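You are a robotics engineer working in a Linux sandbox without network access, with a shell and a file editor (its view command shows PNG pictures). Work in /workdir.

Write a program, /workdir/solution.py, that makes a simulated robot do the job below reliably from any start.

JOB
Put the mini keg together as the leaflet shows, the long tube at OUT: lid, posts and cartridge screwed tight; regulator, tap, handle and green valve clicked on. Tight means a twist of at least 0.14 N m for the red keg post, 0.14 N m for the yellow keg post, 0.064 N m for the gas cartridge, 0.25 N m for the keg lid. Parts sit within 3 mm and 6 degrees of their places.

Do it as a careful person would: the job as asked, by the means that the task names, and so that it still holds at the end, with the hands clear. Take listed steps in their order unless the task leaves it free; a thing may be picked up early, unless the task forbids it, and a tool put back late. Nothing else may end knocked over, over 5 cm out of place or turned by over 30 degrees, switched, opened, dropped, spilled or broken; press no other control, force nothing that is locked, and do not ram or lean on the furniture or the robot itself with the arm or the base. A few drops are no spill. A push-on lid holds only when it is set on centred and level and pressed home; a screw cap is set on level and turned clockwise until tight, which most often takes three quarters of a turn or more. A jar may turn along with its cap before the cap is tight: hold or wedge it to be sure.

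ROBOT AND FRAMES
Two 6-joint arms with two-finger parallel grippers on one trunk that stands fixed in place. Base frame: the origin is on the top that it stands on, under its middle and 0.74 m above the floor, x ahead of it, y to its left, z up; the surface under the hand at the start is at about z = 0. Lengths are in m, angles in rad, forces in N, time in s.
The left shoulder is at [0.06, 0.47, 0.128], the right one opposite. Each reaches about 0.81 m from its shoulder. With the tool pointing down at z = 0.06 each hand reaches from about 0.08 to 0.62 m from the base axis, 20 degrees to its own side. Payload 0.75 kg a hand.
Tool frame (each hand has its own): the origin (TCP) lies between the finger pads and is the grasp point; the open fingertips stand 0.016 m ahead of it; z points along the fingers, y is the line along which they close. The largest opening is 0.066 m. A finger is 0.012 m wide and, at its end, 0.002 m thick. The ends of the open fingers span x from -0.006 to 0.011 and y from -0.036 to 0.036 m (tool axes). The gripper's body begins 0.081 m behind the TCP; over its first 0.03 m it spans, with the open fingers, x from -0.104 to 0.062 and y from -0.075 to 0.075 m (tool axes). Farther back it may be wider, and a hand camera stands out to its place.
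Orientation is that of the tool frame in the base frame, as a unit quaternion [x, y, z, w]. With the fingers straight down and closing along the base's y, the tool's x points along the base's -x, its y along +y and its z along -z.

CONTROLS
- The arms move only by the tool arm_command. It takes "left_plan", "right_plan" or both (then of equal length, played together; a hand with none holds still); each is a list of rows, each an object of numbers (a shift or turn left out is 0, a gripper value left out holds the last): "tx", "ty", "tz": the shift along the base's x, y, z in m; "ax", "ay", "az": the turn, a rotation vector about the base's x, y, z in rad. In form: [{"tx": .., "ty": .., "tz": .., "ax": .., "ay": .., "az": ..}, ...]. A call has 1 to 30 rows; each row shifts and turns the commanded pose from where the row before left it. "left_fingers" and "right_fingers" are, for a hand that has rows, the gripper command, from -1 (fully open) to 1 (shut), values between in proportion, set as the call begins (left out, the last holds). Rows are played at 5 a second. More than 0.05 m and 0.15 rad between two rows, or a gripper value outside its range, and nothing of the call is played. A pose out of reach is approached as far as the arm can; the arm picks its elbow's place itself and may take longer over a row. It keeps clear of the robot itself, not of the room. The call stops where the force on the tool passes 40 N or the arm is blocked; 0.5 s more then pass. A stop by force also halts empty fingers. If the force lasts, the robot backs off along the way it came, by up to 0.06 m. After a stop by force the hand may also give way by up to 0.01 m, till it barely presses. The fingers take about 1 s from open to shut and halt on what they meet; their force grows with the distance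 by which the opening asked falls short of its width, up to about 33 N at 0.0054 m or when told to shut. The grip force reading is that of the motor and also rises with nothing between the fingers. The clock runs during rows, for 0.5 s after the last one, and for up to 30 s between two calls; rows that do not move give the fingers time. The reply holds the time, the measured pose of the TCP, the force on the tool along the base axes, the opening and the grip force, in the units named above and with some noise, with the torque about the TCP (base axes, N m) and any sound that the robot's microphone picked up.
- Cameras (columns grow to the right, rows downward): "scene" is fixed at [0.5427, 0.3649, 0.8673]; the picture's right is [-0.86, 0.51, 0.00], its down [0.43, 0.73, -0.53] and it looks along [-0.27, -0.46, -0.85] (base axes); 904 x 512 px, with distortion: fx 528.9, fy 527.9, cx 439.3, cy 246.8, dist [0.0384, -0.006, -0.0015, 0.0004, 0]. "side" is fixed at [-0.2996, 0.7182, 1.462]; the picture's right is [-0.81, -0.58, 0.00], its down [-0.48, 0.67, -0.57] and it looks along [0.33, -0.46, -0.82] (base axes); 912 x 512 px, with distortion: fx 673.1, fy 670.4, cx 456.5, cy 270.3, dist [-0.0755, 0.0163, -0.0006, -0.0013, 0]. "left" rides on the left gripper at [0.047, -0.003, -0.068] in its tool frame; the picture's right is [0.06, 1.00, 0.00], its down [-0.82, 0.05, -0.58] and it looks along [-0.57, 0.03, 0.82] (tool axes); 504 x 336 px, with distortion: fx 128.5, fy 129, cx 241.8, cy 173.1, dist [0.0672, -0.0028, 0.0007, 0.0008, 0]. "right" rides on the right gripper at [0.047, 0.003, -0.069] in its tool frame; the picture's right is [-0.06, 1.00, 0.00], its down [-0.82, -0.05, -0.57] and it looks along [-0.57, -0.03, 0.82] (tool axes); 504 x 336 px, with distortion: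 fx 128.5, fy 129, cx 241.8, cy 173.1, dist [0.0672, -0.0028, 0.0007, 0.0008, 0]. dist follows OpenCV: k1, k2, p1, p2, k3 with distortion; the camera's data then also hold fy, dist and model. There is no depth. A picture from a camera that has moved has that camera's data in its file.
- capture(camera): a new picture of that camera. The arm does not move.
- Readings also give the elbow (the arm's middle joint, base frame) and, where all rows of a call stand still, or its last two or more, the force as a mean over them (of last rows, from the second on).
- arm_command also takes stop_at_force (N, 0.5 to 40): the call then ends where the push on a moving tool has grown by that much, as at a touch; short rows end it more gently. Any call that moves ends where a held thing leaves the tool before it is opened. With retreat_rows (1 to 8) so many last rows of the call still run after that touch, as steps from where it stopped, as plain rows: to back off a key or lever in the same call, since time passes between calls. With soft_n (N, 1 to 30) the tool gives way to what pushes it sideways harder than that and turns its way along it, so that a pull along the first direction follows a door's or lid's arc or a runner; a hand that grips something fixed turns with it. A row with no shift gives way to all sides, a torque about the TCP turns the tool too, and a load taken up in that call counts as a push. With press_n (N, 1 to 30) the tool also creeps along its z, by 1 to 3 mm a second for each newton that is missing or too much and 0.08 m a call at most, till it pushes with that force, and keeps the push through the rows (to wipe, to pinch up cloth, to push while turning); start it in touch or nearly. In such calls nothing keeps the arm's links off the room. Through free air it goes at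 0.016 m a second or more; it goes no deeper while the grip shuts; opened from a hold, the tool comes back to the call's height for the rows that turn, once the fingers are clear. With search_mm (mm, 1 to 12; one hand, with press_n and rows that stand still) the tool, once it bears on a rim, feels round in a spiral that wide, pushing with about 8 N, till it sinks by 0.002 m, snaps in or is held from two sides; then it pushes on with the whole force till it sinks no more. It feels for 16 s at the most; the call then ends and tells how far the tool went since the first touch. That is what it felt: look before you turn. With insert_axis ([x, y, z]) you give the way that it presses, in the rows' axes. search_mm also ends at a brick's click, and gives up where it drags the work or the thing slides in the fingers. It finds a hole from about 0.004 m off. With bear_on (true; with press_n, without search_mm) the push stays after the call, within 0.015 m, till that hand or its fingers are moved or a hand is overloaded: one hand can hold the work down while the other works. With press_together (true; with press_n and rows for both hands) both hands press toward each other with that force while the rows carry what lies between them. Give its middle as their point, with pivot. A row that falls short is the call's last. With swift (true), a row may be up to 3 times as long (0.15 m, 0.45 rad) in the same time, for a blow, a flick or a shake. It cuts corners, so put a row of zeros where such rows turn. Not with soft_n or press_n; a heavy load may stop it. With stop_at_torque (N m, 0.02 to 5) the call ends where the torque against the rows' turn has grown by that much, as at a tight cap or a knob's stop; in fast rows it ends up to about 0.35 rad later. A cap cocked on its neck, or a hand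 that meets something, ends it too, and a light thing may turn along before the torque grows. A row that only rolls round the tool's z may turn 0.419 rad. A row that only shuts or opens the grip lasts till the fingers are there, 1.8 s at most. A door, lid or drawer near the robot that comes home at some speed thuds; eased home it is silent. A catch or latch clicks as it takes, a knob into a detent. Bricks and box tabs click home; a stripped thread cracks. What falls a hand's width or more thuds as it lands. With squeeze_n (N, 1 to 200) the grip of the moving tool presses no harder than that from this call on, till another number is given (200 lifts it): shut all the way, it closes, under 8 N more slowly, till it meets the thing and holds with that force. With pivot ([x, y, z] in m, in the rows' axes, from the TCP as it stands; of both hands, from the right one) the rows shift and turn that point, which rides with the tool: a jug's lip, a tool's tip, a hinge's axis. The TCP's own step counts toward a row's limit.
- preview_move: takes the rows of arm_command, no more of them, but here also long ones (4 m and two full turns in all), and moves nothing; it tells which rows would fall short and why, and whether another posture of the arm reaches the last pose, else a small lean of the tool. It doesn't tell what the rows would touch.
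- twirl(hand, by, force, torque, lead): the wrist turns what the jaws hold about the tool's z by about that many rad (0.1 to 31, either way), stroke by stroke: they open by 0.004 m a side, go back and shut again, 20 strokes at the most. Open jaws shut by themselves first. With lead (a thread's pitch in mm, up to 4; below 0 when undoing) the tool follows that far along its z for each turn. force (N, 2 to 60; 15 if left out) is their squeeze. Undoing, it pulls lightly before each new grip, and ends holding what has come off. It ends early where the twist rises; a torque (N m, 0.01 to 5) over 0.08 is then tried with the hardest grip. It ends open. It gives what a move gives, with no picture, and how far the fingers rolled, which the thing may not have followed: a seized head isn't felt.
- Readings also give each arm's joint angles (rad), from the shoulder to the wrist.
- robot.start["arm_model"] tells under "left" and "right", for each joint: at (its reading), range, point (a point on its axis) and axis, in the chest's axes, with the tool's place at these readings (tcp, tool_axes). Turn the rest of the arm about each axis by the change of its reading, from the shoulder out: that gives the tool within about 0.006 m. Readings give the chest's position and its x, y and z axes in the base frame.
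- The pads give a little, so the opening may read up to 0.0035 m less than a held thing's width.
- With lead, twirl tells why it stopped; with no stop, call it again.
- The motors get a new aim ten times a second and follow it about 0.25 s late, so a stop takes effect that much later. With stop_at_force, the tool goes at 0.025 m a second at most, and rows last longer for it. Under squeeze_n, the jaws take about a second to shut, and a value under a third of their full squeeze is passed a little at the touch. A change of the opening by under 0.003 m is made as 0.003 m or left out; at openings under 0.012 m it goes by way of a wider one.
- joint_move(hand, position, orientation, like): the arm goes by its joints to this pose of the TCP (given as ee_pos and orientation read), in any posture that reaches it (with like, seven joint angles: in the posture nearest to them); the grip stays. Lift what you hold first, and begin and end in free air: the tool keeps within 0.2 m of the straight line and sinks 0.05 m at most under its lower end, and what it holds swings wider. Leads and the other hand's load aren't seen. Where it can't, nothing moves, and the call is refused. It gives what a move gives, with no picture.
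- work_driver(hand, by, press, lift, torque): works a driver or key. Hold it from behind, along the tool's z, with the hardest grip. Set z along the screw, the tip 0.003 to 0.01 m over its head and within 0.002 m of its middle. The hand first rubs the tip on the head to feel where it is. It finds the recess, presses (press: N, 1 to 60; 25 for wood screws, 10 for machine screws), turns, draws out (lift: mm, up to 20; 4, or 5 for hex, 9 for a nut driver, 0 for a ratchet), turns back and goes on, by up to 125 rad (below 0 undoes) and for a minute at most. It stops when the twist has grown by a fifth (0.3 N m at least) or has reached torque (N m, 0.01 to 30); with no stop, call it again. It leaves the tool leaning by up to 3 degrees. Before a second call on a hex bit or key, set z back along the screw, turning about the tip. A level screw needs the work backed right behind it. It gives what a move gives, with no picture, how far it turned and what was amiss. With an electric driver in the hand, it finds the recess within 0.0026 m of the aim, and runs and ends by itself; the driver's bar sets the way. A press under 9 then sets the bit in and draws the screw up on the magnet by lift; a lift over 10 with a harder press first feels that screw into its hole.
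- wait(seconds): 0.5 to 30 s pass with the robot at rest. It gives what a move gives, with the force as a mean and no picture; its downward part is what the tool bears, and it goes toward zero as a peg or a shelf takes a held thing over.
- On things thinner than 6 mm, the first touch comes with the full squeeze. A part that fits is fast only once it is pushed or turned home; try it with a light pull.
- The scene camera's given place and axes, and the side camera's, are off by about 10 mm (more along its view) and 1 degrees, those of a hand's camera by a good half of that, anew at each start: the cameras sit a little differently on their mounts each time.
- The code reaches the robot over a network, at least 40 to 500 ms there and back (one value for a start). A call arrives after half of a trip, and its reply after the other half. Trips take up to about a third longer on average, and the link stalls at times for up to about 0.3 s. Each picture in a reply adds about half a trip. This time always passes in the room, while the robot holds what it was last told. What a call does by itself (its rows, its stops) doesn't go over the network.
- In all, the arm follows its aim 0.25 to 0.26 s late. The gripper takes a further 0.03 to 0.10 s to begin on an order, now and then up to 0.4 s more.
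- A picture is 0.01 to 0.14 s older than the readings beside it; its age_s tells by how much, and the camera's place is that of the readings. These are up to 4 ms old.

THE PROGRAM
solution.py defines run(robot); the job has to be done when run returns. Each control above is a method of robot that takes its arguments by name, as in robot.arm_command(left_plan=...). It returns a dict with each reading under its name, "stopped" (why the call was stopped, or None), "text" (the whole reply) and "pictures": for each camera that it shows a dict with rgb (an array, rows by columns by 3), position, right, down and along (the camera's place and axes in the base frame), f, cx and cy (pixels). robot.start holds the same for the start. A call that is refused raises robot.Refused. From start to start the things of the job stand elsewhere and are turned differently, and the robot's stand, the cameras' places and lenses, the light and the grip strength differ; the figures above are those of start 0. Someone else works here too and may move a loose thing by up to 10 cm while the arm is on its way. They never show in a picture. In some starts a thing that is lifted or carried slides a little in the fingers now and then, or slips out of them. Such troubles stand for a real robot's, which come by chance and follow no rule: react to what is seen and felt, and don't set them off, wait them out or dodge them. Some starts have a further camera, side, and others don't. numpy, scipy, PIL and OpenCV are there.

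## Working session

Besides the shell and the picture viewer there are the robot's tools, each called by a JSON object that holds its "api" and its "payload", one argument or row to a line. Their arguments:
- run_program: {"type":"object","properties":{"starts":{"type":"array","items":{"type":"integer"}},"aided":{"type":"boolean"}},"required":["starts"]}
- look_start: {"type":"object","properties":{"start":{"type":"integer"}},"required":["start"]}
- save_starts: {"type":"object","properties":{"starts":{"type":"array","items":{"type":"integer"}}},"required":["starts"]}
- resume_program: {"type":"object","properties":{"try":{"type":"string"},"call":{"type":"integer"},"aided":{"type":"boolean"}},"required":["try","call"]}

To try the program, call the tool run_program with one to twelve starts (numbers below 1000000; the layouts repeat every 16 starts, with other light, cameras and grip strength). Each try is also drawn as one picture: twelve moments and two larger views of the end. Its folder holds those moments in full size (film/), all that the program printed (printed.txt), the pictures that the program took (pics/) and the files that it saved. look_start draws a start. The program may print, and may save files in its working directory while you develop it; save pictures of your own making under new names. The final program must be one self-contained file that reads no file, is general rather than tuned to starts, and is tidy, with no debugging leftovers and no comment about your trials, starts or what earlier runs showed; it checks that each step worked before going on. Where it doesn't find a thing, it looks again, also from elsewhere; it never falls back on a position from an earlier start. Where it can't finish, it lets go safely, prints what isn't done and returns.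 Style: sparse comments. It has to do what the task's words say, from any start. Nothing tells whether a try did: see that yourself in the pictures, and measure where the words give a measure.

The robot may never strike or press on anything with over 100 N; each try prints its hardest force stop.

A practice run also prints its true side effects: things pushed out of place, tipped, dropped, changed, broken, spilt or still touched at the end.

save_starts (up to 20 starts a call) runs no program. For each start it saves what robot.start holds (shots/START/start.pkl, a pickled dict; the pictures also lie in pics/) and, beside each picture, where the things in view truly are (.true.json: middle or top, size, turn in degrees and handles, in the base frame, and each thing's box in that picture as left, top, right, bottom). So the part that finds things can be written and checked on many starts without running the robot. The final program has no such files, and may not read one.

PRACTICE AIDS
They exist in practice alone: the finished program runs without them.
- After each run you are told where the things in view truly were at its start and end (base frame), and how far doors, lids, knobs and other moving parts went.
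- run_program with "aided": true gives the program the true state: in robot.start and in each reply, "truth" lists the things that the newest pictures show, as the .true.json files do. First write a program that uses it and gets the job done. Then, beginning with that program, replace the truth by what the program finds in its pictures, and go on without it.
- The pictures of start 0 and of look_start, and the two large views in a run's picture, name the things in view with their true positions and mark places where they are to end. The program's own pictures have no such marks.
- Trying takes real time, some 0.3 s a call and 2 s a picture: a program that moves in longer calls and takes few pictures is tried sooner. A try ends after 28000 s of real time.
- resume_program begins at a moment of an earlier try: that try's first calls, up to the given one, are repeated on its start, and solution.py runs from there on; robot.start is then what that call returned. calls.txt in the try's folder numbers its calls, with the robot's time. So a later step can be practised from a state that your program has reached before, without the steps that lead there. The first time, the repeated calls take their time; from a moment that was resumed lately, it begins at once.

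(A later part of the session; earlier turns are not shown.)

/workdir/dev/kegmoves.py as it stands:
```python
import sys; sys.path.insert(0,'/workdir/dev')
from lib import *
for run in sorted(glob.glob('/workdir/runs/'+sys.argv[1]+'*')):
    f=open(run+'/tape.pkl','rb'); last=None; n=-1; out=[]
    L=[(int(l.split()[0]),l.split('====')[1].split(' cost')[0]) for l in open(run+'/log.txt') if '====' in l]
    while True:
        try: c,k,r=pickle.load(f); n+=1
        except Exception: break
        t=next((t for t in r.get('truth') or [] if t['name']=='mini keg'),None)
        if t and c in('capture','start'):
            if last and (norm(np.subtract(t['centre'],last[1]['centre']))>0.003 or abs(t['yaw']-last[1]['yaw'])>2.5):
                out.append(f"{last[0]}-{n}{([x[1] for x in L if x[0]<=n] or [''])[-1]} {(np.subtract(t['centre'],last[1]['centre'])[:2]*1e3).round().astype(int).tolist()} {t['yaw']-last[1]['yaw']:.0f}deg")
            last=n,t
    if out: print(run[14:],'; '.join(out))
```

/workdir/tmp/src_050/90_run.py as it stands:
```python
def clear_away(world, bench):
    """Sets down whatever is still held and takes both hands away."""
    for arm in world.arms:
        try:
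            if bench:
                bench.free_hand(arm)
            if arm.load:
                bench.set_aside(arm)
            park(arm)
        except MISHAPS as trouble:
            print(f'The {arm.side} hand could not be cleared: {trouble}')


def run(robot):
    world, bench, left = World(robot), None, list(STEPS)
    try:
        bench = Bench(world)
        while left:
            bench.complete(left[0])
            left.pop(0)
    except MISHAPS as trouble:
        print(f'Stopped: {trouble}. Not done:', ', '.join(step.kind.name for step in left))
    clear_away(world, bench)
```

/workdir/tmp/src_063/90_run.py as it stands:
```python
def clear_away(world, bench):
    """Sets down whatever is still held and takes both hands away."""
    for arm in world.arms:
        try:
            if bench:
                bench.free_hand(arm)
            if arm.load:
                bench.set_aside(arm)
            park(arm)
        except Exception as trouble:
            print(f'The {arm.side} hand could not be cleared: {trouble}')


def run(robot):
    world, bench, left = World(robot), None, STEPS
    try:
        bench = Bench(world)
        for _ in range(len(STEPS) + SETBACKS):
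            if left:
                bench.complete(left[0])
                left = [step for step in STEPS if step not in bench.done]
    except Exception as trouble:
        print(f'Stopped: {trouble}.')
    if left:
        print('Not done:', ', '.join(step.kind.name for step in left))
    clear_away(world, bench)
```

{"api": "run_program", "payload": {
  "starts": [100,102,103,104,105,106,107,109],
  "aided": true
}}

```text
start 100: the program ran to its end; ended at 2111 s after 1179 calls; force stops 0; side effects: none; picture: runs/066_start100/film.png
truly, at the start (base frame, m): mini keg middle [0.275, -0.119, 0.063], turned -89.0 degrees; short dip tube middle [0.265, 0.059, 0.018], turned 92.0 degrees; long dip tube middle [0.422, 0.062, 0.057], turned -94.0 degrees; poppet valve middle [0.348, 0.068, 0.013], turned 28.0 degrees; poppet valve middle [0.355, -0.274, 0.013], turned 34.0 degrees; lid gasket middle [0.419, -0.117, 0.003], turned -6.0 degrees; keg lid middle [0.276, -0.36, 0.007], turned 94.0 degrees; relief valve middle [0.471, -0.145, 0.009], turned -13.0 degrees; red keg post middle [0.287, 0.012, 0.017], turned -77.0 degrees; yellow keg post middle [0.129, -0.141, 0.013], turned -153.0 degrees; gas regulator middle [0.537, 0.115, 0.014], turned -112.0 degrees; tap coupler middle [0.173, -0.357, 0.01], turned -161.0 degrees; tap handle middle [0.296, -0.453, 0.011], turned 177.0 degrees; gas cartridge middle [0.128, -0.037, 0.009], turned 179.0 degrees; pear brew jar middle [0.432, 0.532, 0.061], turned -90.0 degrees; red plug middle [0.381, 0.431, 0.007], turned -180.0 degrees
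truly, at the end (base frame, m): mini keg middle [0.274, -0.121, 0.063], turned -88.0 degrees; short dip tube middle [0.272, -0.063, 0.108], turned 93.0 degrees; long dip tube middle [0.276, -0.18, 0.073], turned -81.0 degrees; poppet valve middle [0.272, -0.063, 0.132], turned 28.0 degrees; poppet valve middle [0.276, -0.18, 0.132], turned 51.0 degrees; lid gasket middle [0.274, -0.122, 0.115], turned 23.0 degrees; keg lid middle [0.274, -0.121, 0.125], turned -83.0 degrees; relief valve middle [0.274, -0.121, 0.136], turned -75.0 degrees; red keg post middle [0.272, -0.063, 0.129], turned -61.0 degrees; yellow keg post middle [0.275, -0.179, 0.129], turned -28.0 degrees; gas regulator middle [0.269, -0.064, 0.152], turned -88.0 degrees; tap coupler middle [0.258, -0.18, 0.149], turned -90.0 degrees; tap handle middle [0.275, -0.179, 0.183], turned -118.0 degrees; gas cartridge middle [0.272, -0.063, 0.191], turned -86.0 degrees; white plug middle [0.309, 0.431, 0.006], turned -180.0 degrees; white plug middle [0.349, 0.431, 0.006], turned -180.0 degrees
  [stop] 384 arm_command stopped in row 1 (right hand): the force on the tool changed by as much as was asked; the commanded pose now lies on the row's line, as far along as the tool got
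  [stop] 881 arm_command stopped in row 7 (left hand): the held thing left the tool; the commanded pose is now the measured one

start 102: the program ran to its end; ended at 2908 s after 1368 calls; force stops 0; side effects: none; picture: runs/066_start102/film.png
truly, at the start (base frame, m): mini keg middle [0.349, -0.107, 0.063], turned -88.0 degrees; short dip tube middle [0.303, 0.155, 0.018], turned -27.0 degrees; long dip tube middle [0.454, 0.134, 0.057], turned -91.0 degrees; poppet valve middle [0.223, 0.139, 0.013], turned 0.0 degrees; poppet valve middle [0.492, -0.205, 0.013], turned 148.0 degrees; lid gasket middle [0.522, -0.427, 0.003], turned -64.0 degrees; keg lid middle [0.342, -0.308, 0.007], turned 9.0 degrees; relief valve middle [0.395, -0.435, 0.009], turned 72.0 degrees; red keg post middle [0.363, 0.064, 0.013], turned 130.0 degrees; yellow keg post middle [0.176, -0.19, 0.013], turned 10.0 degrees; gas regulator middle [0.2, -0.115, 0.014], turned -63.0 degrees; tap coupler middle [0.256, -0.387, 0.01], turned -140.0 degrees; tap handle middle [0.423, -0.33, 0.011], turned -46.0 degrees; gas cartridge middle [0.152, -0.023, 0.009], turned -37.0 degrees; pear brew jar middle [0.482, 0.532, 0.061], turned -90.0 degrees; white plug middle [0.399, 0.431, 0.006], turned -180.0 degrees
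truly, at the end (base frame, m): mini keg middle [0.348, -0.108, 0.063], turned -88.0 degrees; short dip tube middle [0.345, -0.05, 0.108], turned -148.0 degrees; long dip tube middle [0.35, -0.166, 0.073], turned 2.0 degrees; lid gasket middle [0.347, -0.108, 0.115], turned -170.0 degrees; keg lid middle [0.348, -0.108, 0.125], turned 48.0 degrees; relief valve middle [0.348, -0.108, 0.137], turned -43.0 degrees; red keg post middle [0.346, -0.05, 0.129], turned 166.0 degrees; yellow keg post middle [0.35, -0.166, 0.129], turned -44.0 degrees; gas regulator middle [0.342, -0.05, 0.152], turned -87.0 degrees; tap coupler middle [0.333, -0.167, 0.149], turned -85.0 degrees; tap handle middle [0.35, -0.166, 0.183], turned -116.0 degrees; gas cartridge middle [0.346, -0.05, 0.191], turned 172.0 degrees; white plug middle [0.359, 0.431, 0.006], turned -180.0 degrees; pear brew jar middle [0.482, 0.532, 0.061], turned -90.0 degrees; white plug middle [0.399, 0.431, 0.006], turned -180.0 degrees; red plug middle [0.431, 0.431, 0.007], turned -180.0 degrees
  [stop] 314 arm_command stopped in row 6 (right hand): the torque grew by the amount asked; the commanded pose is now the measured one
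  [stop] 356 arm_command stopped in row 1 (right hand): the force on the tool changed by as much as was asked; the commanded pose now lies on the row's line, as far along as the tool got
  [stop] 1012 arm_command stopped in row 6 (right hand): the held thing left the tool; the commanded pose is now the measured one

start 103: the program ran to its end; ended at 2029 s after 1252 calls; force stops 0; side effects: none; picture: runs/066_start103/film.png
truly, at the start (base frame, m): mini keg middle [0.274, -0.083, 0.063], turned -166.0 degrees; short dip tube middle [0.278, 0.226, 0.018], turned -1.0 degrees; long dip tube middle [0.408, 0.211, 0.057], turned -87.0 degrees; poppet valve middle [0.43, 0.239, 0.013], turned -162.0 degrees; poppet valve middle [0.428, -0.24, 0.013], turned 77.0 degrees; lid gasket middle [0.109, -0.243, 0.003], turned 162.0 degrees; keg lid middle [0.228, -0.303, 0.007], turned -94.0 degrees; relief valve middle [0.457, -0.106, 0.009], turned -90.0 degrees; red keg post middle [0.298, 0.09, 0.013], turned 16.0 degrees; yellow keg post middle [0.129, -0.066, 0.013], turned -179.0 degrees; gas regulator middle [0.143, 0.264, 0.014], turned -63.0 degrees; tap coupler middle [0.301, -0.416, 0.01], turned -17.0 degrees; tap handle middle [0.342, -0.304, 0.011], turned 130.0 degrees; gas cartridge middle [0.163, 0.066, 0.009], turned 168.0 degrees; cartridge block middle [0.218, 0.15, 0.015], turned -90.0 degrees; tube block middle [0.412, 0.157, 0.011], turned -87.0 degrees
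truly, at the end (base frame, m): mini keg middle [0.274, -0.083, 0.063], turned -165.0 degrees; short dip tube middle [0.33, -0.068, 0.108], turned 99.0 degrees; long dip tube middle [0.218, -0.097, 0.073], turned 4.0 degrees; poppet valve middle [0.33, -0.068, 0.132], turned -164.0 degrees; lid gasket middle [0.275, -0.082, 0.115], turned 132.0 degrees; keg lid middle [0.274, -0.083, 0.125], turned 161.0 degrees; relief valve middle [0.274, -0.083, 0.137], turned -44.0 degrees; red keg post middle [0.33, -0.068, 0.129], turned 72.0 degrees; yellow keg post middle [0.218, -0.097, 0.129], turned -71.0 degrees; gas regulator middle [0.329, -0.065, 0.152], turned -166.0 degrees; tap coupler middle [0.214, -0.08, 0.149], turned -168.0 degrees; tap handle middle [0.218, -0.097, 0.183], turned -107.0 degrees; gas cartridge middle [0.33, -0.068, 0.191], turned 59.0 degrees; white lead middle [0.329, 0.384, 0.003]; white plug middle [0.309, 0.481, 0.006], turned 180.0 degrees; white plug middle [0.349, 0.481, 0.006], turned -180.0 degrees
  [stop] 309 arm_command stopped in row 6 (right hand): the torque grew by the amount asked; the commanded pose is now the measured one
  [stop] 365 arm_command stopped in row 3 (right hand): it sank and bears again, or is held from two sides; the commanded pose is now the measured one

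start 104: the program ran to its end; ended at 1992 s after 1179 calls; force stops 0; side effects: none; picture: runs/066_start104/film.png
truly, at the start (base frame, m): mini keg middle [0.298, -0.06, 0.063], turned -90.0 degrees; short dip tube middle [0.382, 0.252, 0.018], turned 178.0 degrees; long dip tube middle [0.398, 0.204, 0.057], turned -90.0 degrees; poppet valve middle [0.455, 0.159, 0.013], turned -173.0 degrees; poppet valve middle [0.22, 0.249, 0.013], turned -154.0 degrees; lid gasket middle [0.111, -0.182, 0.003], turned 105.0 degrees; keg lid middle [0.403, -0.304, 0.007], turned -91.0 degrees; relief valve middle [0.42, -0.031, 0.009], turned 125.0 degrees; red keg post middle [0.33, 0.116, 0.013], turned -22.0 degrees; yellow keg post middle [0.175, -0.091, 0.013], turned 109.0 degrees; gas regulator middle [0.279, 0.265, 0.014], turned 32.0 degrees; tap coupler middle [0.401, -0.401, 0.01], turned -153.0 degrees; tap handle middle [0.234, -0.264, 0.011], turned -38.0 degrees; gas cartridge middle [0.132, 0.214, 0.009], turned 161.0 degrees; valve block middle [0.428, -0.2, 0.008], turned -90.0 degrees; cartridge block middle [0.218, 0.15, 0.015], turned -90.0 degrees
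truly, at the end (base frame, m): mini keg middle [0.293, -0.064, 0.063], turned -90.0 degrees; short dip tube middle [0.293, -0.005, 0.108], turned -135.0 degrees; long dip tube middle [0.294, -0.122, 0.073], turned -4.0 degrees; poppet valve middle [0.294, -0.122, 0.132], turned -123.0 degrees; poppet valve middle [0.293, -0.006, 0.132], turned 55.0 degrees; lid gasket middle [0.293, -0.063, 0.115], turned 0.0 degrees; keg lid middle [0.293, -0.064, 0.125], turned -60.0 degrees; relief valve middle [0.293, -0.064, 0.137], turned -30.0 degrees; red keg post middle [0.293, -0.006, 0.129], turned 46.0 degrees; yellow keg post middle [0.294, -0.122, 0.129], turned -10.0 degrees; gas regulator middle [0.29, -0.006, 0.152], turned -87.0 degrees; tap coupler middle [0.277, -0.122, 0.149], turned -89.0 degrees; tap handle middle [0.294, -0.122, 0.183], turned -144.0 degrees; gas cartridge middle [0.293, -0.006, 0.191], turned 45.0 degrees; white lead middle [0.329, 0.384, 0.003]; white plug middle [0.309, 0.481, 0.006], turned -180.0 degrees
  [stop] 325 arm_command stopped in row 6 (right hand): the torque grew by the amount asked; the commanded pose is now the measured one
  [stop] 382 arm_command stopped in row 1 (right hand): the force on the tool changed by as much as was asked; the commanded pose now lies on the row's line, as far along as the tool got

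start 105: the program ran to its end; ended at 2436 s after 1253 calls; force stops 0; side effects: none; picture: runs/066_start105/film.png
truly, at the start (base frame, m): mini keg middle [0.346, -0.119, 0.063], turned -94.0 degrees; short dip tube middle [0.581, 0.184, 0.018], turned -46.0 degrees; long dip tube middle [0.407, 0.16, 0.057], turned -83.0 degrees; poppet valve middle [0.465, 0.015, 0.013], turned 80.0 degrees; poppet valve middle [0.489, 0.092, 0.013], turned 123.0 degrees; lid gasket middle [0.187, -0.392, 0.003], turned -43.0 degrees; keg lid middle [0.356, -0.401, 0.007], turned 29.0 degrees; relief valve middle [0.172, -0.233, 0.009], turned 40.0 degrees; red keg post middle [0.333, 0.022, 0.013], turned -84.0 degrees; yellow keg post middle [0.128, -0.176, 0.013], turned -39.0 degrees; gas regulator middle [0.186, -0.081, 0.014], turned -7.0 degrees; tap coupler middle [0.455, -0.466, 0.01], turned -3.0 degrees; tap handle middle [0.496, -0.145, 0.011], turned -32.0 degrees; gas cartridge middle [0.115, 0.087, 0.009], turned -164.0 degrees; pear brew jar middle [0.482, 0.532, 0.061], turned -90.0 degrees; white plug middle [0.399, 0.431, 0.006], turned -180.0 degrees
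truly, at the end (base frame, m): mini keg middle [0.348, -0.116, 0.063], turned -92.0 degrees; poppet valve middle [0.346, -0.175, 0.132], turned 108.0 degrees; lid gasket middle [0.347, -0.117, 0.115], turned -135.0 degrees; keg lid middle [0.348, -0.116, 0.125], turned 67.0 degrees; relief valve middle [0.348, -0.116, 0.136], turned -43.0 degrees; red keg post middle [0.349, -0.058, 0.129], turned 128.0 degrees; yellow keg post middle [0.346, -0.174, 0.129], turned -47.0 degrees; gas regulator middle [0.346, -0.058, 0.152], turned -93.0 degrees; tap coupler middle [0.328, -0.174, 0.149], turned -92.0 degrees; tap handle middle [0.346, -0.174, 0.183], turned -162.0 degrees; gas cartridge middle [0.349, -0.058, 0.191], turned 148.0 degrees; white plug middle [0.359, 0.431, 0.006], turned 180.0 degrees; pear brew jar middle [0.482, 0.532, 0.061], turned -90.0 degrees; white plug middle [0.399, 0.431, 0.006], turned -180.0 degrees; red plug middle [0.431, 0.431, 0.007], turned -180.0 degrees; white lead middle [0.379, 0.334, 0.003]
  [stop] 309 arm_command stopped in row 6 (right hand): the torque grew by the amount asked; the commanded pose is now the measured one
  [stop] 346 arm_command stopped in row 1 (right hand): the force on the tool changed by as much as was asked; the commanded pose now lies on the row's line, as far along as the tool got

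start 106: the program ran to its end; ended at 2193 s after 1341 calls; force stops 0; side effects: none; picture: runs/066_start106/film.png
truly, at the start (base frame, m): mini keg middle [0.414, -0.109, 0.063], turned -166.0 degrees; short dip tube middle [0.461, 0.139, 0.018], turned 143.0 degrees; long dip tube middle [0.422, 0.167, 0.057], turned -84.0 degrees; poppet valve middle [0.212, 0.024, 0.013], turned -109.0 degrees; poppet valve middle [0.521, 0.205, 0.013], turned 97.0 degrees; lid gasket middle [0.136, -0.211, 0.003], turned -19.0 degrees; keg lid middle [0.387, -0.28, 0.007], turned -95.0 degrees; relief valve middle [0.518, 0.054, 0.009], turned 97.0 degrees; red keg post middle [0.234, -0.023, 0.013], turned -170.0 degrees; yellow keg post middle [0.243, -0.176, 0.013], turned -149.0 degrees; gas regulator middle [0.15, -0.11, 0.014], turned -83.0 degrees; tap coupler middle [0.382, -0.42, 0.01], turned -51.0 degrees; tap handle middle [0.243, -0.362, 0.011], turned -40.0 degrees; gas cartridge middle [0.175, 0.091, 0.009], turned -77.0 degrees; white plug middle [0.359, 0.431, 0.006], turned -180.0 degrees; pear brew jar middle [0.482, 0.532, 0.061], turned -90.0 degrees
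truly, at the end (base frame, m): mini keg middle [0.416, -0.11, 0.063], turned -166.0 degrees; long dip tube middle [0.359, -0.123, 0.073], turned -42.0 degrees; poppet valve middle [0.359, -0.123, 0.132], turned -141.0 degrees; poppet valve middle [0.471, -0.097, 0.132], turned 145.0 degrees; lid gasket middle [0.415, -0.11, 0.115], turned -79.0 degrees; keg lid middle [0.416, -0.11, 0.125], turned -73.0 degrees; relief valve middle [0.416, -0.11, 0.136], turned 134.0 degrees; red keg post middle [0.472, -0.096, 0.129], turned -71.0 degrees; yellow keg post middle [0.359, -0.124, 0.129], turned 150.0 degrees; gas regulator middle [0.471, -0.093, 0.152], turned -166.0 degrees; tap coupler middle [0.357, -0.106, 0.149], turned -172.0 degrees; tap handle middle [0.359, -0.124, 0.183], turned -125.0 degrees; gas cartridge middle [0.472, -0.096, 0.191], turned 147.0 degrees; white plug middle [0.359, 0.431, 0.006], turned -180.0 degrees; white plug middle [0.399, 0.431, 0.006], turned -180.0 degrees; pear brew jar middle [0.482, 0.532, 0.061], turned -90.0 degrees
  [stop] 321 arm_command stopped in row 5 (right hand): the torque grew by the amount asked; the commanded pose is now the measured one
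  [stop] 375 arm_command stopped in row 3 (left hand): it sank and bears again, or is held from two sides; the commanded pose is now the measured one
  [stop] 1273 arm_command stopped in row 3 (right hand): the torque grew by the amount asked; the commanded pose is now the measured one

start 107: the program ran to its end; ended at 2126 s after 1172 calls; force stops 0; side effects: none; picture: runs/066_start107/film.png
truly, at the start (base frame, m): mini keg middle [0.241, -0.024, 0.063], turned -88.0 degrees; short dip tube middle [0.437, 0.281, 0.018], turned -116.0 degrees; long dip tube middle [0.425, 0.147, 0.057], turned -82.0 degrees; poppet valve middle [0.221, 0.209, 0.013], turned -86.0 degrees; poppet valve middle [0.205, -0.158, 0.013], turned -30.0 degrees; lid gasket middle [0.473, -0.394, 0.003], turned 156.0 degrees; keg lid middle [0.316, -0.223, 0.007], turned 72.0 degrees; relief valve middle [0.46, -0.277, 0.009], turned 141.0 degrees; red keg post middle [0.281, 0.166, 0.013], turned 104.0 degrees; yellow keg post middle [0.338, -0.153, 0.017], turned -104.0 degrees; gas regulator middle [0.406, 0.22, 0.014], turned 36.0 degrees; tap coupler middle [0.108, -0.259, 0.01], turned 141.0 degrees; tap handle middle [0.444, -0.136, 0.011], turned 176.0 degrees; gas cartridge middle [0.179, 0.153, 0.036], turned -101.0 degrees; tube block middle [0.432, 0.094, 0.011], turned -82.0 degrees; valve block middle [0.428, -0.2, 0.008], turned -90.0 degrees
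truly, at the end (base frame, m): mini keg middle [0.242, -0.024, 0.063], turned -88.0 degrees; short dip tube middle [0.241, 0.033, 0.108], turned -148.0 degrees; long dip tube middle [0.244, -0.082, 0.073], turned -39.0 degrees; poppet valve middle [0.24, 0.033, 0.132], turned -99.0 degrees; lid gasket middle [0.242, -0.025, 0.115], turned 99.0 degrees; keg lid middle [0.242, -0.024, 0.125], turned -135.0 degrees; relief valve middle [0.242, -0.024, 0.136], turned -6.0 degrees; red keg post middle [0.24, 0.034, 0.129], turned 29.0 degrees; yellow keg post middle [0.243, -0.082, 0.129], turned -85.0 degrees; gas regulator middle [0.237, 0.034, 0.152], turned -90.0 degrees; tap coupler middle [0.226, -0.084, 0.149], turned -86.0 degrees; tap handle middle [0.243, -0.082, 0.183], turned -96.0 degrees; gas cartridge middle [0.24, 0.034, 0.191], turned -99.0 degrees; white lead middle [0.329, 0.384, 0.003]; white plug middle [0.309, 0.481, 0.006], turned 180.0 degrees; white plug middle [0.349, 0.481, 0.006], turned -180.0 degrees
  [stop] 239 arm_command stopped in row 7 (right hand): the held thing left the tool; the commanded pose is now the measured one
  [stop] 405 arm_command stopped in row 3 (right hand): it sank and bears again, or is held from two sides; the commanded pose is now the measured one

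start 109: the program ran to its end; ended at 2407 s after 1181 calls; force stops 0; side effects: none; picture: runs/066_start109/film.png
truly, at the start (base frame, m): mini keg middle [0.318, -0.063, 0.063], turned -95.0 degrees; short dip tube middle [0.283, 0.162, 0.018], turned 46.0 degrees; long dip tube middle [0.401, 0.218, 0.057], turned -76.0 degrees; poppet valve middle [0.233, 0.094, 0.013], turned -20.0 degrees; lid gasket middle [0.248, -0.366, 0.003], turned 140.0 degrees; keg lid middle [0.248, -0.274, 0.007], turned -65.0 degrees; relief valve middle [0.242, -0.377, 0.01], turned 9.0 degrees; red keg post middle [0.303, 0.072, 0.013], turned 150.0 degrees; yellow keg post middle [0.115, -0.102, 0.013], turned 20.0 degrees; gas regulator middle [0.161, 0.046, 0.014], turned 111.0 degrees; tap coupler middle [0.527, -0.349, 0.01], turned -15.0 degrees; tap handle middle [0.131, -0.243, 0.011], turned 114.0 degrees; gas cartridge middle [0.212, 0.235, 0.009], turned -64.0 degrees; pear brew jar middle [0.432, 0.582, 0.061], turned -90.0 degrees; red plug middle [0.381, 0.481, 0.007], turned -180.0 degrees; red plug middle [0.421, 0.481, 0.007], turned 180.0 degrees
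truly, at the end (base frame, m): mini keg middle [0.316, -0.063, 0.063], turned -94.0 degrees; short dip tube middle [0.32, -0.006, 0.108], turned 176.0 degrees; poppet valve middle [0.32, -0.006, 0.132], turned 10.0 degrees; lid gasket middle [0.316, -0.064, 0.115], turned -34.0 degrees; keg lid middle [0.316, -0.063, 0.125], turned -73.0 degrees; relief valve middle [0.316, -0.063, 0.137], turned -156.0 degrees; red keg post middle [0.32, -0.005, 0.129], turned 160.0 degrees; yellow keg post middle [0.312, -0.121, 0.129], turned -35.0 degrees; gas regulator middle [0.317, -0.005, 0.152], turned -94.0 degrees; tap coupler middle [0.294, -0.12, 0.149], turned -94.0 degrees; tap handle middle [0.312, -0.121, 0.183], turned 173.0 degrees; gas cartridge middle [0.32, -0.005, 0.191], turned 167.0 degrees; white lead middle [0.329, 0.384, 0.003]; white plug middle [0.309, 0.481, 0.006], turned 180.0 degrees; white plug middle [0.349, 0.481, 0.006], turned -180.0 degrees; pear brew jar middle [0.432, 0.582, 0.061], turned -90.0 degrees
  [stop] 349 arm_command stopped in row 3 (right hand): it sank and bears again, or is held from two sides; the commanded pose is now the measured one
```

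```bash
cd /workdir && python dev/brief.py 066 | cut -c1-220; python dev/kegmoves.py 066 | cut -c1-200 | head -30
```

```text
066_start100  #172| gask r2.5 +16.0 s0.71 #212| lid r0.3 +5.3 s0.49 T7,39,71@2.05 #322| valv rinf > valv r1.6 !!343:the green valve is not where it was!! valv r3.6 S +5.3 #393| sho r1.1 +22.6 #442| lon r1.2 -101.3 +93.6 
066_start102  SEARCH(cartridge) #171| gask r2.2 +15.2 s0.74 #218| lid r0.3 +5.3 s0.44 T5,22,S67@2.07 #320| valv r2.1 +4.5 #364| sho l1.2 S S -35.4 -34.5 +19.9 !!466:the short tube is not in its seat!! #480| lon r3.1 +90.
066_start103  #176| gask r2.2 +15.2 s0.70 #215| lid r0.3 +5.6 s0.62 T7,8,S79@2.02 #315| valv l9.8 > valv r1.6 S +3.1 #370| sho l1.5 +22.7 !!422:the short tube is not in its seat!! #436| lon l1.2 S +89.2 !!479:the long tu
066_start104  #189| gask r2.2 +11.7 s0.73 #230| lid r0.3 +5.3 s0.56 T4,21,S76@2.06 #332| valv r8.9 > valv r1.7 +7.4 #392| sho l1.2 +19.9 #440| lon l3.0 +89.9 !!476:something holds the hand up!! #497| popp l0.4 +0.6 s0.18
066_start105  #176| gask r6.1 +15.7 s0.75 #217| lid r0.3 +5.8 s0.50 T5,6,S70@2.03 #315| valv r6.0 +0.4 #351| sho l1.3 +20.3 S !!402:the short tube is not in its seat!! #416| lon r2.7 +92.4 #463| popp l0.8 -5.4 -5.2 -5.7 
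066_start106  #181| gask r2.4 +14.2 s0.76 #226| lid r0.3 +5.5 s0.55 T2,29,S76@2.06 #328| valv l16.7 > valv l2.0 S +6.4 #384| sho r6.0 +22.1 S #441| lon l2.7 +90.1 #483| popp l5.1 -5.9 -5.9 -6.6 -6.2 +0.1 s0.33 #668| popp
066_start107  #176| gask r2.2 S +14.1 s0.69 #224| lid r0.3 !!239:stopped in row 7 (right hand): the held thing left the tool;!! lid r0.3 +4.4 s0.54 T27,63,65@2.13 #352| valv r10.5 > valv r1.6 S +4.5 #413| sho l1.1 +21.4 
066_start109  #170| gask r3.6 +14.5 s0.74 #215| lid r0.3 +5.6 s0.47 T3,34,75@2.10 #318| valv r1.7 +2.1 #354| sho l1.2 +21.4 !!408:the short tube is not in its seat!! #424| lon l1.9 -104.9 +90.5 #514| popp l0.6 +2.5 s0.38
```

```bash
cd /workdir && cat src/85_steps.py src/90_run.py
```

```text
# ---------------------------------------------------------------- putting parts on

class Thread:
    """Pitch (mm) and turns of a thread; where the part is held (height and width, mm); the
    squeeze and the push on it (N); and the twist at which it counts as tight (N m)."""

    def __init__(self, pitch, turns, height, width, squeeze, push, twist):
        self.pitch, self.height, self.width = np.array([pitch, height, width]) * MM
        self.turns, self.squeeze, self.push, self.twist = turns, squeeze, push, twist


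class Step:
    """A part's seat on the keg (x, z) and the way there, in mm.

    Counted from the seat, the part is free at clear, meets the narrow fit at mouth, has surely
    entered it at inside, is let go at lift and then stands at rest."""

    def __init__(self, kind, x, z, play, heights, thread=None, click=False):
        self.kind, self.seat, self.thread, self.click = kind, shift(x * MM, 0, z * MM), thread, click
        self.clear, self.mouth, self.inside, self.lift, self.rest = np.array(heights) * MM
        self.play, self.slender = play * MM, kind in SLENDER


POST_THREAD = Thread(1.5, 3, 28, 17.4, 200, 2, 0.14)
STEPS = [
    Step(GASKET, 0, 112, 2, (14, 14, 18, 13, 0)),
    Step(LID, 0, 118, 1.2, (8, 8, 6.7, 4, 4), Thread(2, 2, 10, 53.6, 28, 6, 0.25)),
    Step(VALVE, 0, 125.5, 1.5, (6.5, 6.5, 9, 3.5, 3.5), click=True),
    Step(SHORT_TUBE, -PORT_X, 90, 0.9, (34, 34, 25, 17, 0)),
    Step(LONG_TUBE, PORT_X, 20, 0.9, (104, 104, 95, 32, 0)),
    Step(POPPET, -PORT_X, 120, 0.6, (7, 7, 4, 0, 0)),
    Step(POPPET, PORT_X, 120, 0.6, (7, 7, 4, 0, 0)),
    Step(RED_POST, -PORT_X, 112.7, 1.2, (32, 11.3, 8.3, 4.5, 4.5), POST_THREAD),
    Step(YELLOW_POST, PORT_X, 112.7, 1.2, (32, 11.3, 8.3, 4.5, 4.5), POST_THREAD),
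    Step(REGULATOR, -PORT_X, 128, 0.7, (17.5, 17.5, 12, 1, 1), click=True),
    Step(TAP, PORT_X, 128, 0.7, (17.5, 17.5, 12, 1, 1), click=True),
    Step(CARTRIDGE, -PORT_X, 159, 0.8, (9, 9, 5.5, 3, 3), Thread(1, 3, 31, 17.8, 22, 2, 0.064)),
    Step(HANDLE, PORT_X, 158.5, 1.2, (10.5, 10.5, 6, 1.5, 1.5), click=True)]
SPOTS = grid(span(4, 0.25), span(4, 0.25), [0]) * MM
SEAT_DOUBT = np.array([0.7 * MM, 0.7 * MM, 1 * MM, 0.03, 0.03, 0.05])
# These show little but their sides, so only a view across the hand tells how far out they are held.
SEEN_SIDE_ON = (LONG_TUBE, TAP)
ATTEMPTS, SETBACKS, PECKS = 8, 6, 12
LIGHT, FIRM = 6., 15.


def shows_flange(picture, port):
    """Whether a port's dark bore is narrowed by a tube's bright flange. It takes a near, steep view."""
    way, around = picture.eye - port, port + ring(0.007, 8, 0.002)
    if (norm(way) > 0.19 or angle_between(way, UP) > 51 * DEG or not picture.shows(picture.project(around)).all()
            or hidden(picture.eye, around, picture.hands).any()):
        return False
    centres, grey = port + grid(span(3.9, 0.3), span(3.9, 0.3), [0]) * MM, picture.rgb.mean(2, np.float32)
    dark, lip, flange, rim = (sample(grey, picture.project(centres[:, None] + ring(radius * MM, 16))).mean(1)
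                              for radius in (1.2, 2.8, 3.8, 5.6))
    k = (dark + 0.5 * lip - rim).argmin()
    note('flange', (flange[k] - dark[k]) / (rim[k] - dark[k]), dark[k] / rim[k], (centres[k] - port) * 1e3)
    return dark[k] < 0.55 * rim[k] and 0.72 < (flange[k] - dark[k]) / (rim[k] - dark[k]) < 1.02


class Bench(Hands):
    """Puts the parts on the keg."""

    part = witness = None

    def watch(self, arm, step, home):
        """Brings the other hand to where its camera sees the seat from another side; gives that arm."""
        other, seat = self.world.other(arm), home @ arm.grip
        point, above = carry(seat, UP * step.mouth), shift(z=step.mouth + 0.004)
        q, eyes = viewpoints(other, point, (0.13, 0.15, 0.18, 0.22, 0.27), range(-75, 31, 10), 0.02, 36)
        tools = [arm.pose, shift(z=step.lift) @ home, arm.within_reach(home @ shift(z=-BACK_OFF))]
        centres, radii = arm.balls(arm.solve(np.array(tools)), arm.plan.width + RELEASE)
        marks = np.vstack([carry(seat, ring(step.kind.foot + MM, 8, step.mouth + z)) for z in (0.001, 0.005, 0.009)])
        blockers = blockers_of(self.near(point, [arm.load], 0.1)) + [(hand_hulls(arm.opening), above @ home)]
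        own, ways = (above @ home @ arm.mount())[:3, 3], eyes - point
        worth = np.sin(angle_between(ways, own - point)) / norm(ways) * ramp(unit(ways)[:, 2], 0, 0.3)
        if step.kind in SEEN_SIDE_ON:
            worth *= 0.3 + np.abs(unit(ways * [1, 1, 0]) @ home[:3, 1])
        options = []
        for k in np.argsort(-worth)[:150]:
            balls, sizes = other.balls(q[k])
            if np.nanmin(norm(balls[:, None, None] - centres) - sizes[:, None, None] - radii) > 0.03:
                seen = 1 - hidden(eyes[k], marks, blockers).mean()
                options.append((worth[k] * seen - 0.15 * effort(q[k], other.q), k))
        for value, k in sorted(options, reverse=True)[:3]:  # dev: for _, k in sorted(options, reverse=True)[:3]:
            note('watch', value, (eyes[k] - point) * 1e3, angle_between(eyes[k] - point, own - point) / DEG)
            try:
                other.travel(q[k], rest=2)
                return other
            except Trouble:
                other.relax()

    def both_looks(self, arm):
        return [eye.look() for eye in (self.witness, arm) if eye]

    def aim(self, arm, least=0.17):
        """Looks at the held part and the keg; gives the tool frame that has the part in its seat.

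        least is how well the part has to show."""
        seat, plan = arm.load.seat, arm.plan
        keg, pictures = self.register(self.both_looks(arm), seat[:3, 3])
        load = self.sight_load(pictures)  # dev: self.sight_load(pictures)
        for picture in pictures: shown('aim' + picture.arm.side[0], picture, (arm.load.kind, load.pose), (KEG, keg))
        swing = angle_between(arm.grip[:3, 2], plan.grip[:3, 2])
        if abs(arm.opening - plan.held) > 3 * MM or plan.seen < least or swing > 28 * DEG:
            raise BadGrip(f'the {arm.load.kind.name} has slipped')
        return frame((flat_pose(keg) @ seat)[:3, :3], carry(keg, seat[:3, 3])) @ inverse(arm.grip)

    def hover(self, arm, step):
        self.witness, home = None, self.keg.pose @ arm.load.seat @ inverse(arm.grip)
        arm.travel(arm.solve(arm.within_reach(shift(z=step.clear + 0.02) @ home)), 2)
        self.witness = self.watch(arm, step, home)
        arm.slide(shift(z=step.clear + 0.008) @ self.aim(arm), step=0.004, learn=0.8)
        if step.clear > step.mouth:
            home = self.aim(arm)
            self.centre(arm, carry(home, arm.grip[:3, 3]) + UP * (step.clear + 0.004), 0.7 * MM)
            arm.slide(shift(z=step.mouth - step.clear + 0.003) @ arm.pose, 0.005, 0.006, learn=0.5)

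    def centre(self, arm, spot, within):
        """Brings the held part's foot to a spot, leaving the hand turned as it is."""
        foot = arm.grip[:3, 3]
        arm.dip(foot, spot[2])
        arm.settle(frame(p=spot - carry(arm.pose, foot)) @ arm.pose, foot, within, 1.5 * MM)

    def lower(self, arm, step, seat):
        """Lets the held part down toward its seat under a light push.

        A slender part would swing in the fingers under that push, so it first feels for the rim."""
        foot, level = arm.grip[:3, 3], seat[2]
        if step.slender and arm.touch(foot, seat + UP * step.mouth):
            return
        depth = min(max(step.rest, step.mouth - 0.009) - 0.002, step.inside - 0.003)
        height = arm.dip(foot, level + (step.lift if step.kind is GASKET else depth), LIGHT) - level
        if step.kind is VALVE:
            arm.feel_in(22)
        elif step.click and step.inside < height < step.mouth - 1.8 * MM:
            note('firmer', height * 1e3)
            arm.dip(foot, level + depth, FIRM)

    def insert(self, arm, step):
        """Sets the held part into its fit. After each miss the likeliest untried spot is next."""
        odds, patience = (1 + (norm(SPOTS) / MM) ** 2) ** -2, PECKS
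        hits = np.exp(-(norm(SPOTS[:, None] - SPOTS) / (step.play + 0.3 * MM)) ** 2)
        while patience > 0:
            home = self.aim(arm)
            if angle_between((arm.pose @ arm.grip)[:3, 2], UP) > (1.5 if step.kind is LONG_TUBE else 3) * DEG:
                note('upright', angle_between((arm.pose @ arm.grip)[:3, 2], UP) / DEG)
                arm.slide(shift(z=step.mouth + 0.007) @ home, step=0.004, learn=0.5)
            aside, foot = SPOTS[(hits @ odds).argmax()], arm.grip[:3, 3]
            seat = carry(home, foot)
            self.centre(arm, seat + aside + UP * (step.mouth + (0.005 if step.slender else 0.003)), 0.3 * MM)
            before = carry(arm.pose, foot) - seat  # dev
            self.lower(arm, step, seat + aside)
            landed = carry(arm.pose, foot) - seat
            note('try', aside[:2] * 1e3, 'from', before * 1e3, 'to', landed * 1e3, 'mouth', step.mouth * 1e3, arm.read('wrist_force'), landed[2] < step.inside)
            if norm((landed - aside)[:2]) > 0.007:
                raise BadGrip(f'the {step.kind.name} was pushed aside')
            if landed[2] < step.inside and (self.click(arm) if step.click else self.entered(arm, step)):
                return self.sink(arm, seat[2] + step.lift)
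            patience -= 4 if landed[2] < step.inside else 3 if arm.plan.seen < 0.26 else 1
            odds = odds * (1 - 0.8 * np.exp(-(norm(SPOTS - landed * [1, 1, 0]) / (step.play + 0.3 * MM)) ** 2))
            arm.dip(foot, seat[2] + step.mouth + (0.009 if step.slender else 0.007))
        raise BadGrip(f'the {step.kind.name} does not go in')

    def entered(self, arm, step):
        """Whether a second look also shows the held part's foot down in the fit."""
        home = self.aim(arm, 0)
        off = carry(arm.pose, arm.grip[:3, 3]) - carry(home, arm.grip[:3, 3])
        note('IN seen', off * 1e3)
        return off[2] < step.inside + 1.2 * MM and norm(off[:2]) < (0.01 if step.kind in TUBES else 0.007)

    def sink(self, arm, height):
        """Takes a tube that has found its port on down, upright, till its foot is at a height."""
        tube = arm.pose @ arm.grip
        way = tube[2, 3] - height
        if way > 0.004:
            port = carry(tube, UP * (PORT_TOP * MM - tube[2, 3]))
            start = nudged(arm.pose, np.r_[0, 0, 0, rotvec(bend(tube[:3, 2], UP))], port)
            for down in np.linspace(0, way, int(way / 0.02) + 2)[1:]:
                arm.slide(shift(z=-down) @ start, step=0.005, learn=0.5)
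                note('sink', down * 1e3, (arm.pose[:3, 3] - start[:3, 3]) * 1e3, arm.read('wrist_force'))
        arm.relax()

    def click(self, arm):
        """Presses harder and harder, and once more after the snap."""
        q = arm.q
        for force in (10, 15, 20, 25, 29, 33):
            snapped = self.world.snaps
            arm.press(q, arm.grip[:3, 3], force)
            note('press', force, arm.read('wrist_force'))
            if snapped:
                break
        arm.relax()
        return self.world.snaps

    def pat(self, arm):
        """Pushes the gasket down round the neck with the tips of the open fingers."""
        down = frame(arm.pose[:3, :3], self.keg.middle + UP * 0.005) @ frame(p=-TIP)
        arm.set_fingers(0.045)
        arm.slide(shift(z=0.02) @ down)
        arm.settle(shift(z=0.02) @ down, TIP, 1 * MM, 2 * MM, 2)
        arm.slide(down, step=0.004)
        note('pat', (arm.pose[:3, 3] - down[:3, 3]) * 1e3, arm.read('wrist_force'))
        arm.withdraw(BACK_OFF)

    def sits(self, part, step, pictures):
        """Whether the pictures show a part standing in its seat, and not what it would hide there."""
        kind = part.kind
        keg, pictures = self.register(pictures, part.seat[:3, 3])
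        T = keg @ part.seat @ shift(z=step.rest)
        if kind in TUBES:
            return any(shows_flange(picture, carry(T, UP * (kind.height - MM))) for picture in pictures)

        def covered(picture, keg):
            P, t = self.keg_edges(picture, keg, part)
            behind = hidden(picture.eye, P, [(kind.bodies, T)])
            return P[behind], t[behind]

        blockers = blockers_of(self.near(T[:3, 3], [part], 0.05))
        fit = Fit(pictures, edges_of(kind, blockers), T, kind.middle, SEAT_DOUBT, (2, 1.5), slack=VIEW_SLACK)
        bare = Fit(pictures, covered, keg, part.seat[:3, 3], SEAT_DOUBT / 3, (1.5,))
        score = merit(kind, fit, pictures, blockers, seated=True) - 0.55 * bare.score
        note('sits', kind.name, score, bare.score, len(pictures), difference(T, fit.pose, fit.about) * 1e3)
        for picture in pictures[-2:]: shown('sits' + picture.arm.side[0], picture, (kind, fit.pose))
        return score > (0.18 if kind is POPPET else 0.26)

    def inspect(self, part, step, steep=False):
        """Looks from several sides whether a part stands in its seat."""
        top = carry(self.keg.pose @ part.seat, UP * part.kind.height)
        return self.sits(part, step, close_views(self.world, top, steep or part.kind in TUBES))

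    def mark_seated(self, part, step):
        if step.thread:
            part.seat = part.seat @ shift(z=step.rest)
        part.turns, part.torques, part.firm, part.tight = 0., [0.04], 0, not step.thread
        part.pose = self.keg.pose @ part.seat
        self.seated.append(part)

    def screw(self, part, step):
        """Turns a part clockwise, stroke by stroke, till the torque shows that it is tight."""
        thread, facing = step.thread, part.pose[:3, :3]
        plan = cheapest(best_stroke(arm, part, thread.height, thread.width) for arm in self.world.arms)
        if not np.isfinite(plan.cost):
            raise Trouble(f'no way to turn the {part.kind.name}')
        arm = plan.arm
        note('stroke', arm.side, plan.cost, plan.arc / DEG, plan.lean / DEG)
        park(self.world.other(arm))
        self.close_in(part, plan)
        while True:
            start, axis = part.pose @ plan.tool, part.pose[:3, 3]
            way_left = part.seat[2, 3] - step.seat[2, 3]

            def sunk(angle):
                return min(thread.pitch * angle / (2 * np.pi), way_left)

            def turned(angles):
                q = arm.solve(np.array([nudged(start, np.r_[0, 0, -sunk(a), 0, 0, -a], axis) for a in angles]))
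                if not arm.reaches(q, -0.1).all():
                    raise Trouble('out of reach')
                return q

            self.grip(part, plan, thread.squeeze)
            arm.load = None
            angle = self.stroke(arm, part, plan.arc, thread, turned)
            part.seat = step.seat if part.tight else shift(z=-sunk(angle)) @ part.seat
            arm.relax()
            arm.set_fingers(plan.opening)
            if part.tight:
                break
            if part.turns > thread.turns + 1.5:
                raise Trouble(f'the {part.kind.name} does not get tight')
            arm.follow(turned(np.linspace(angle, 0, int(angle / 0.14) + 2)), rest=2)
            picture = arm.look()
            self.sight_keg([picture], part.seat[:3, 3])
            part.pose = frame(facing, part.pose[:3, 3])
            self.recheck(part, [picture])
            arm.settle(part.pose @ plan.tool, UP * DEPTHS[1], 0.6 * MM, 1.5 * MM, 3)
        arm.withdraw(BACK_OFF)
        self.find_keg(arm)

    def stroke(self, arm, part, arc, thread, turned):
        """Turns the held part through an arc, or till the twist stays well above that of tight."""
        angle, opening = 0., arm.opening
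        log = []  # dev
        while angle < arc - 0.05 and not part.tight:
            near_end = part.turns > thread.turns - 0.25
            way = np.linspace(angle, min(angle + (0.14 if part.firm else 0.25 if near_end else 0.5), arc), 7)
            path = turned(way)
            stopped = arm.follow(path[1:], rest=0, force=thread.push, stop_at_torque=1.6 * thread.twist)
            angle = way[-1]
            if stopped:
                angle = np.interp(arm.q[5], path[:, 5], way)
                arm.follow(turned(angle + np.arange(1, 5) * 0.03), rest=0, force=thread.push)
                angle += 0.12
            part.turns += (angle - way[0]) / (2 * np.pi)
            part.torques.append(arm.read('torque')[2])
            twist = (part.torques[-1] - np.median(part.torques)) / thread.twist
            slipped = arm.opening < opening - 2.5 * MM
            firm = twist > (1.35 if near_end else 2.4) or (stopped or slipped) and part.turns > thread.turns
            part.firm = part.firm + 1 if firm else 0
            part.tight = part.firm > 1 or near_end and twist > 2.4
            log.append(f'{"S" * int(stopped)}{"X" * int(slipped)}{part.torques[-1] * 100:.0f}/{arm.read("wrist_force")[2]:.0f}')  # dev
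            if slipped:
                break
        note('stroke', ' '.join(log), arm.opening * 1e3, 'turns', part.turns, part.tight)
        return angle

    def take(self, part, step):
        """Picks a part up in a way that serves at its seat; gives the arm."""
        arms, kind = self.world.arms, part.kind
        seat = self.keg.pose @ step.seat @ shift(z=step.lift)
        places = {arm: place_costs(arm, kind, seat, step.clear - step.lift + 0.016, step.play, [part]) for arm in arms}
        plan = self.choose(part, places, (HEADINGS != 0) * (0. if kind.round else 15.))
        part.seat = step.seat @ spin(plan.yaw)
        self.pick(part, plan)
        return plan.arm

    def poppet_stands(self, step):
        """Before a post hides it: whether its poppet is still in the port. If not, that step is open again."""
        under = next(other for other in STEPS if other.kind is POPPET and other.seat[0, 3] == step.seat[0, 3])
        poppet = self.done[under]
        if self.inspect(poppet, under) or self.inspect(poppet, under, steep=True):
            return True
        self.seated.remove(self.done.pop(under))
        self.find_again(poppet)
        return False

    def fetch(self, step):
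        """The part for a step. One that is nowhere to be found may have slipped into its seat."""
        parts = self.loose(step.kind) or [self.search(step.kind)]
        part = max(parts, key=lambda part: part.middle[1]) if parts[0] else Thing(step.kind, self.keg.pose @ step.seat)
        part.seat = step.seat
        if not parts[0]:
            if not self.inspect(part, step):
                raise Trouble(f'the {step.kind.name} was not found')
            self.world.things.append(part)
            if not step.click:
                self.mark_seated(part, step)
        return part

    def attempt(self, step):
        part = self.part = self.part or self.fetch(step)
        if part not in self.seated:
            if step.thread is POST_THREAD and not any(arm.load for arm in self.world.arms):
                if not self.poppet_stands(step):
                    return
            arm = next((arm for arm in self.world.arms if arm.load), None) or self.take(part, step)
            self.hover(arm, step)
            self.insert(arm, step)
            self.let_go(arm)
            if step.kind is GASKET:
                self.pat(arm)
            if not step.click and not self.sits(part, step, self.both_looks(arm)):
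                raise Trouble(f'the {part.kind.name} is not in its seat')
            self.mark_seated(part, step)
        if not part.tight:
            self.screw(part, step)
        self.done[step] = part

    def recover(self, step, keep):
        """Frees the hands and looks where the keg and the part now are. keep: go on with a held part."""
        part, arms = self.part, self.world.arms
        seat = self.keg.pose @ step.seat
        for arm in arms:
            foot = carry(arm.pose, arm.grip[:3, 3]) - seat[:3, 3] if arm.load else np.ones(3)
            deep = step.inside - foot[2]
            in_port = step.kind in TUBES and deep > 0 and norm(foot[:2]) < min(0.004 + 0.2 * deep, 0.012)
            if arm.load and (in_port or step.click and self.world.snaps):
                arm.relax()
                self.let_go(arm)
            self.free_hand(arm, max(0.02, step.clear + 0.01 - foot[2]) if norm(foot[:2]) < 0.02 else 0.02)
        arm = max(arms, key=lambda arm: effort(arm.q, home_angles(arm)) + 9 * bool(arm.load))
        if arm.load and not (keep and abs(arm.opening - arm.plan.held) < 3 * MM):
            self.set_aside(arm)
        self.find_keg(arm)
        if part in self.seated and not part.tight and part.turns < 0.5:
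            self.seated.remove(part)
            part.seat = step.seat
        if not part or arm.load or part in self.seated:
            return
        if step.click and self.world.snaps:
            return self.mark_seated(part, step)
        if norm((part.middle - carry(self.keg.pose, part.seat[:3, 3]))[:2]) < 0.04 and self.inspect(part, step):
            part.pose = self.keg.pose @ part.seat @ shift(z=step.rest)
            if not step.click:
                self.mark_seated(part, step)
        else:
            self.find_again(part)
            self.part = None

    def complete(self, step):
        self.part, self.world.snaps, self.world.tried = None, 0, []
        keep = False
        for failures in range(ATTEMPTS):
            try:
                if failures:
                    self.recover(step, keep)
                return self.attempt(step)
            except Exception as trouble:
                note('TROUBLE', trouble if isinstance(trouble, Trouble) else __import__('traceback').format_exc())
                keep = not keep and not isinstance(trouble, BadGrip)
                if failures == ATTEMPTS - 1:
                    raise
def clear_away(world, bench=None):
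    """Sets down whatever is still held and takes both hands away."""
    for arm in world.arms:
        try:
            if bench:
                bench.free_hand(arm)
            if arm.load:
                bench.set_aside(arm)
            park(arm)
        except Exception as trouble:
            print(f'The {arm.side} hand could not be cleared: {trouble}')


def set_up(world):
    """Gets to know the arms and the scene; after a mishap it begins again."""
    for _ in range(2):
        try:
            return Bench(world)
        except Exception as trouble:  # dev: except Exception:
            note('SETUP', __import__('traceback').format_exc())
            clear_away(world)
            del world.things[1:]
    return Bench(world)


def run(robot):
    world, bench, left = World(robot), None, STEPS
    try:
        bench = set_up(world)
        for _ in range(len(STEPS) + SETBACKS):
            if left:
                bench.complete(left[0])
                left = [step for step in STEPS if step not in bench.done]
    except Exception as trouble:
        print(f'Stopped: {trouble}.')
    if left:
        print('Not done:', ', '.join(step.kind.name for step in left))
    clear_away(world, bench)
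```

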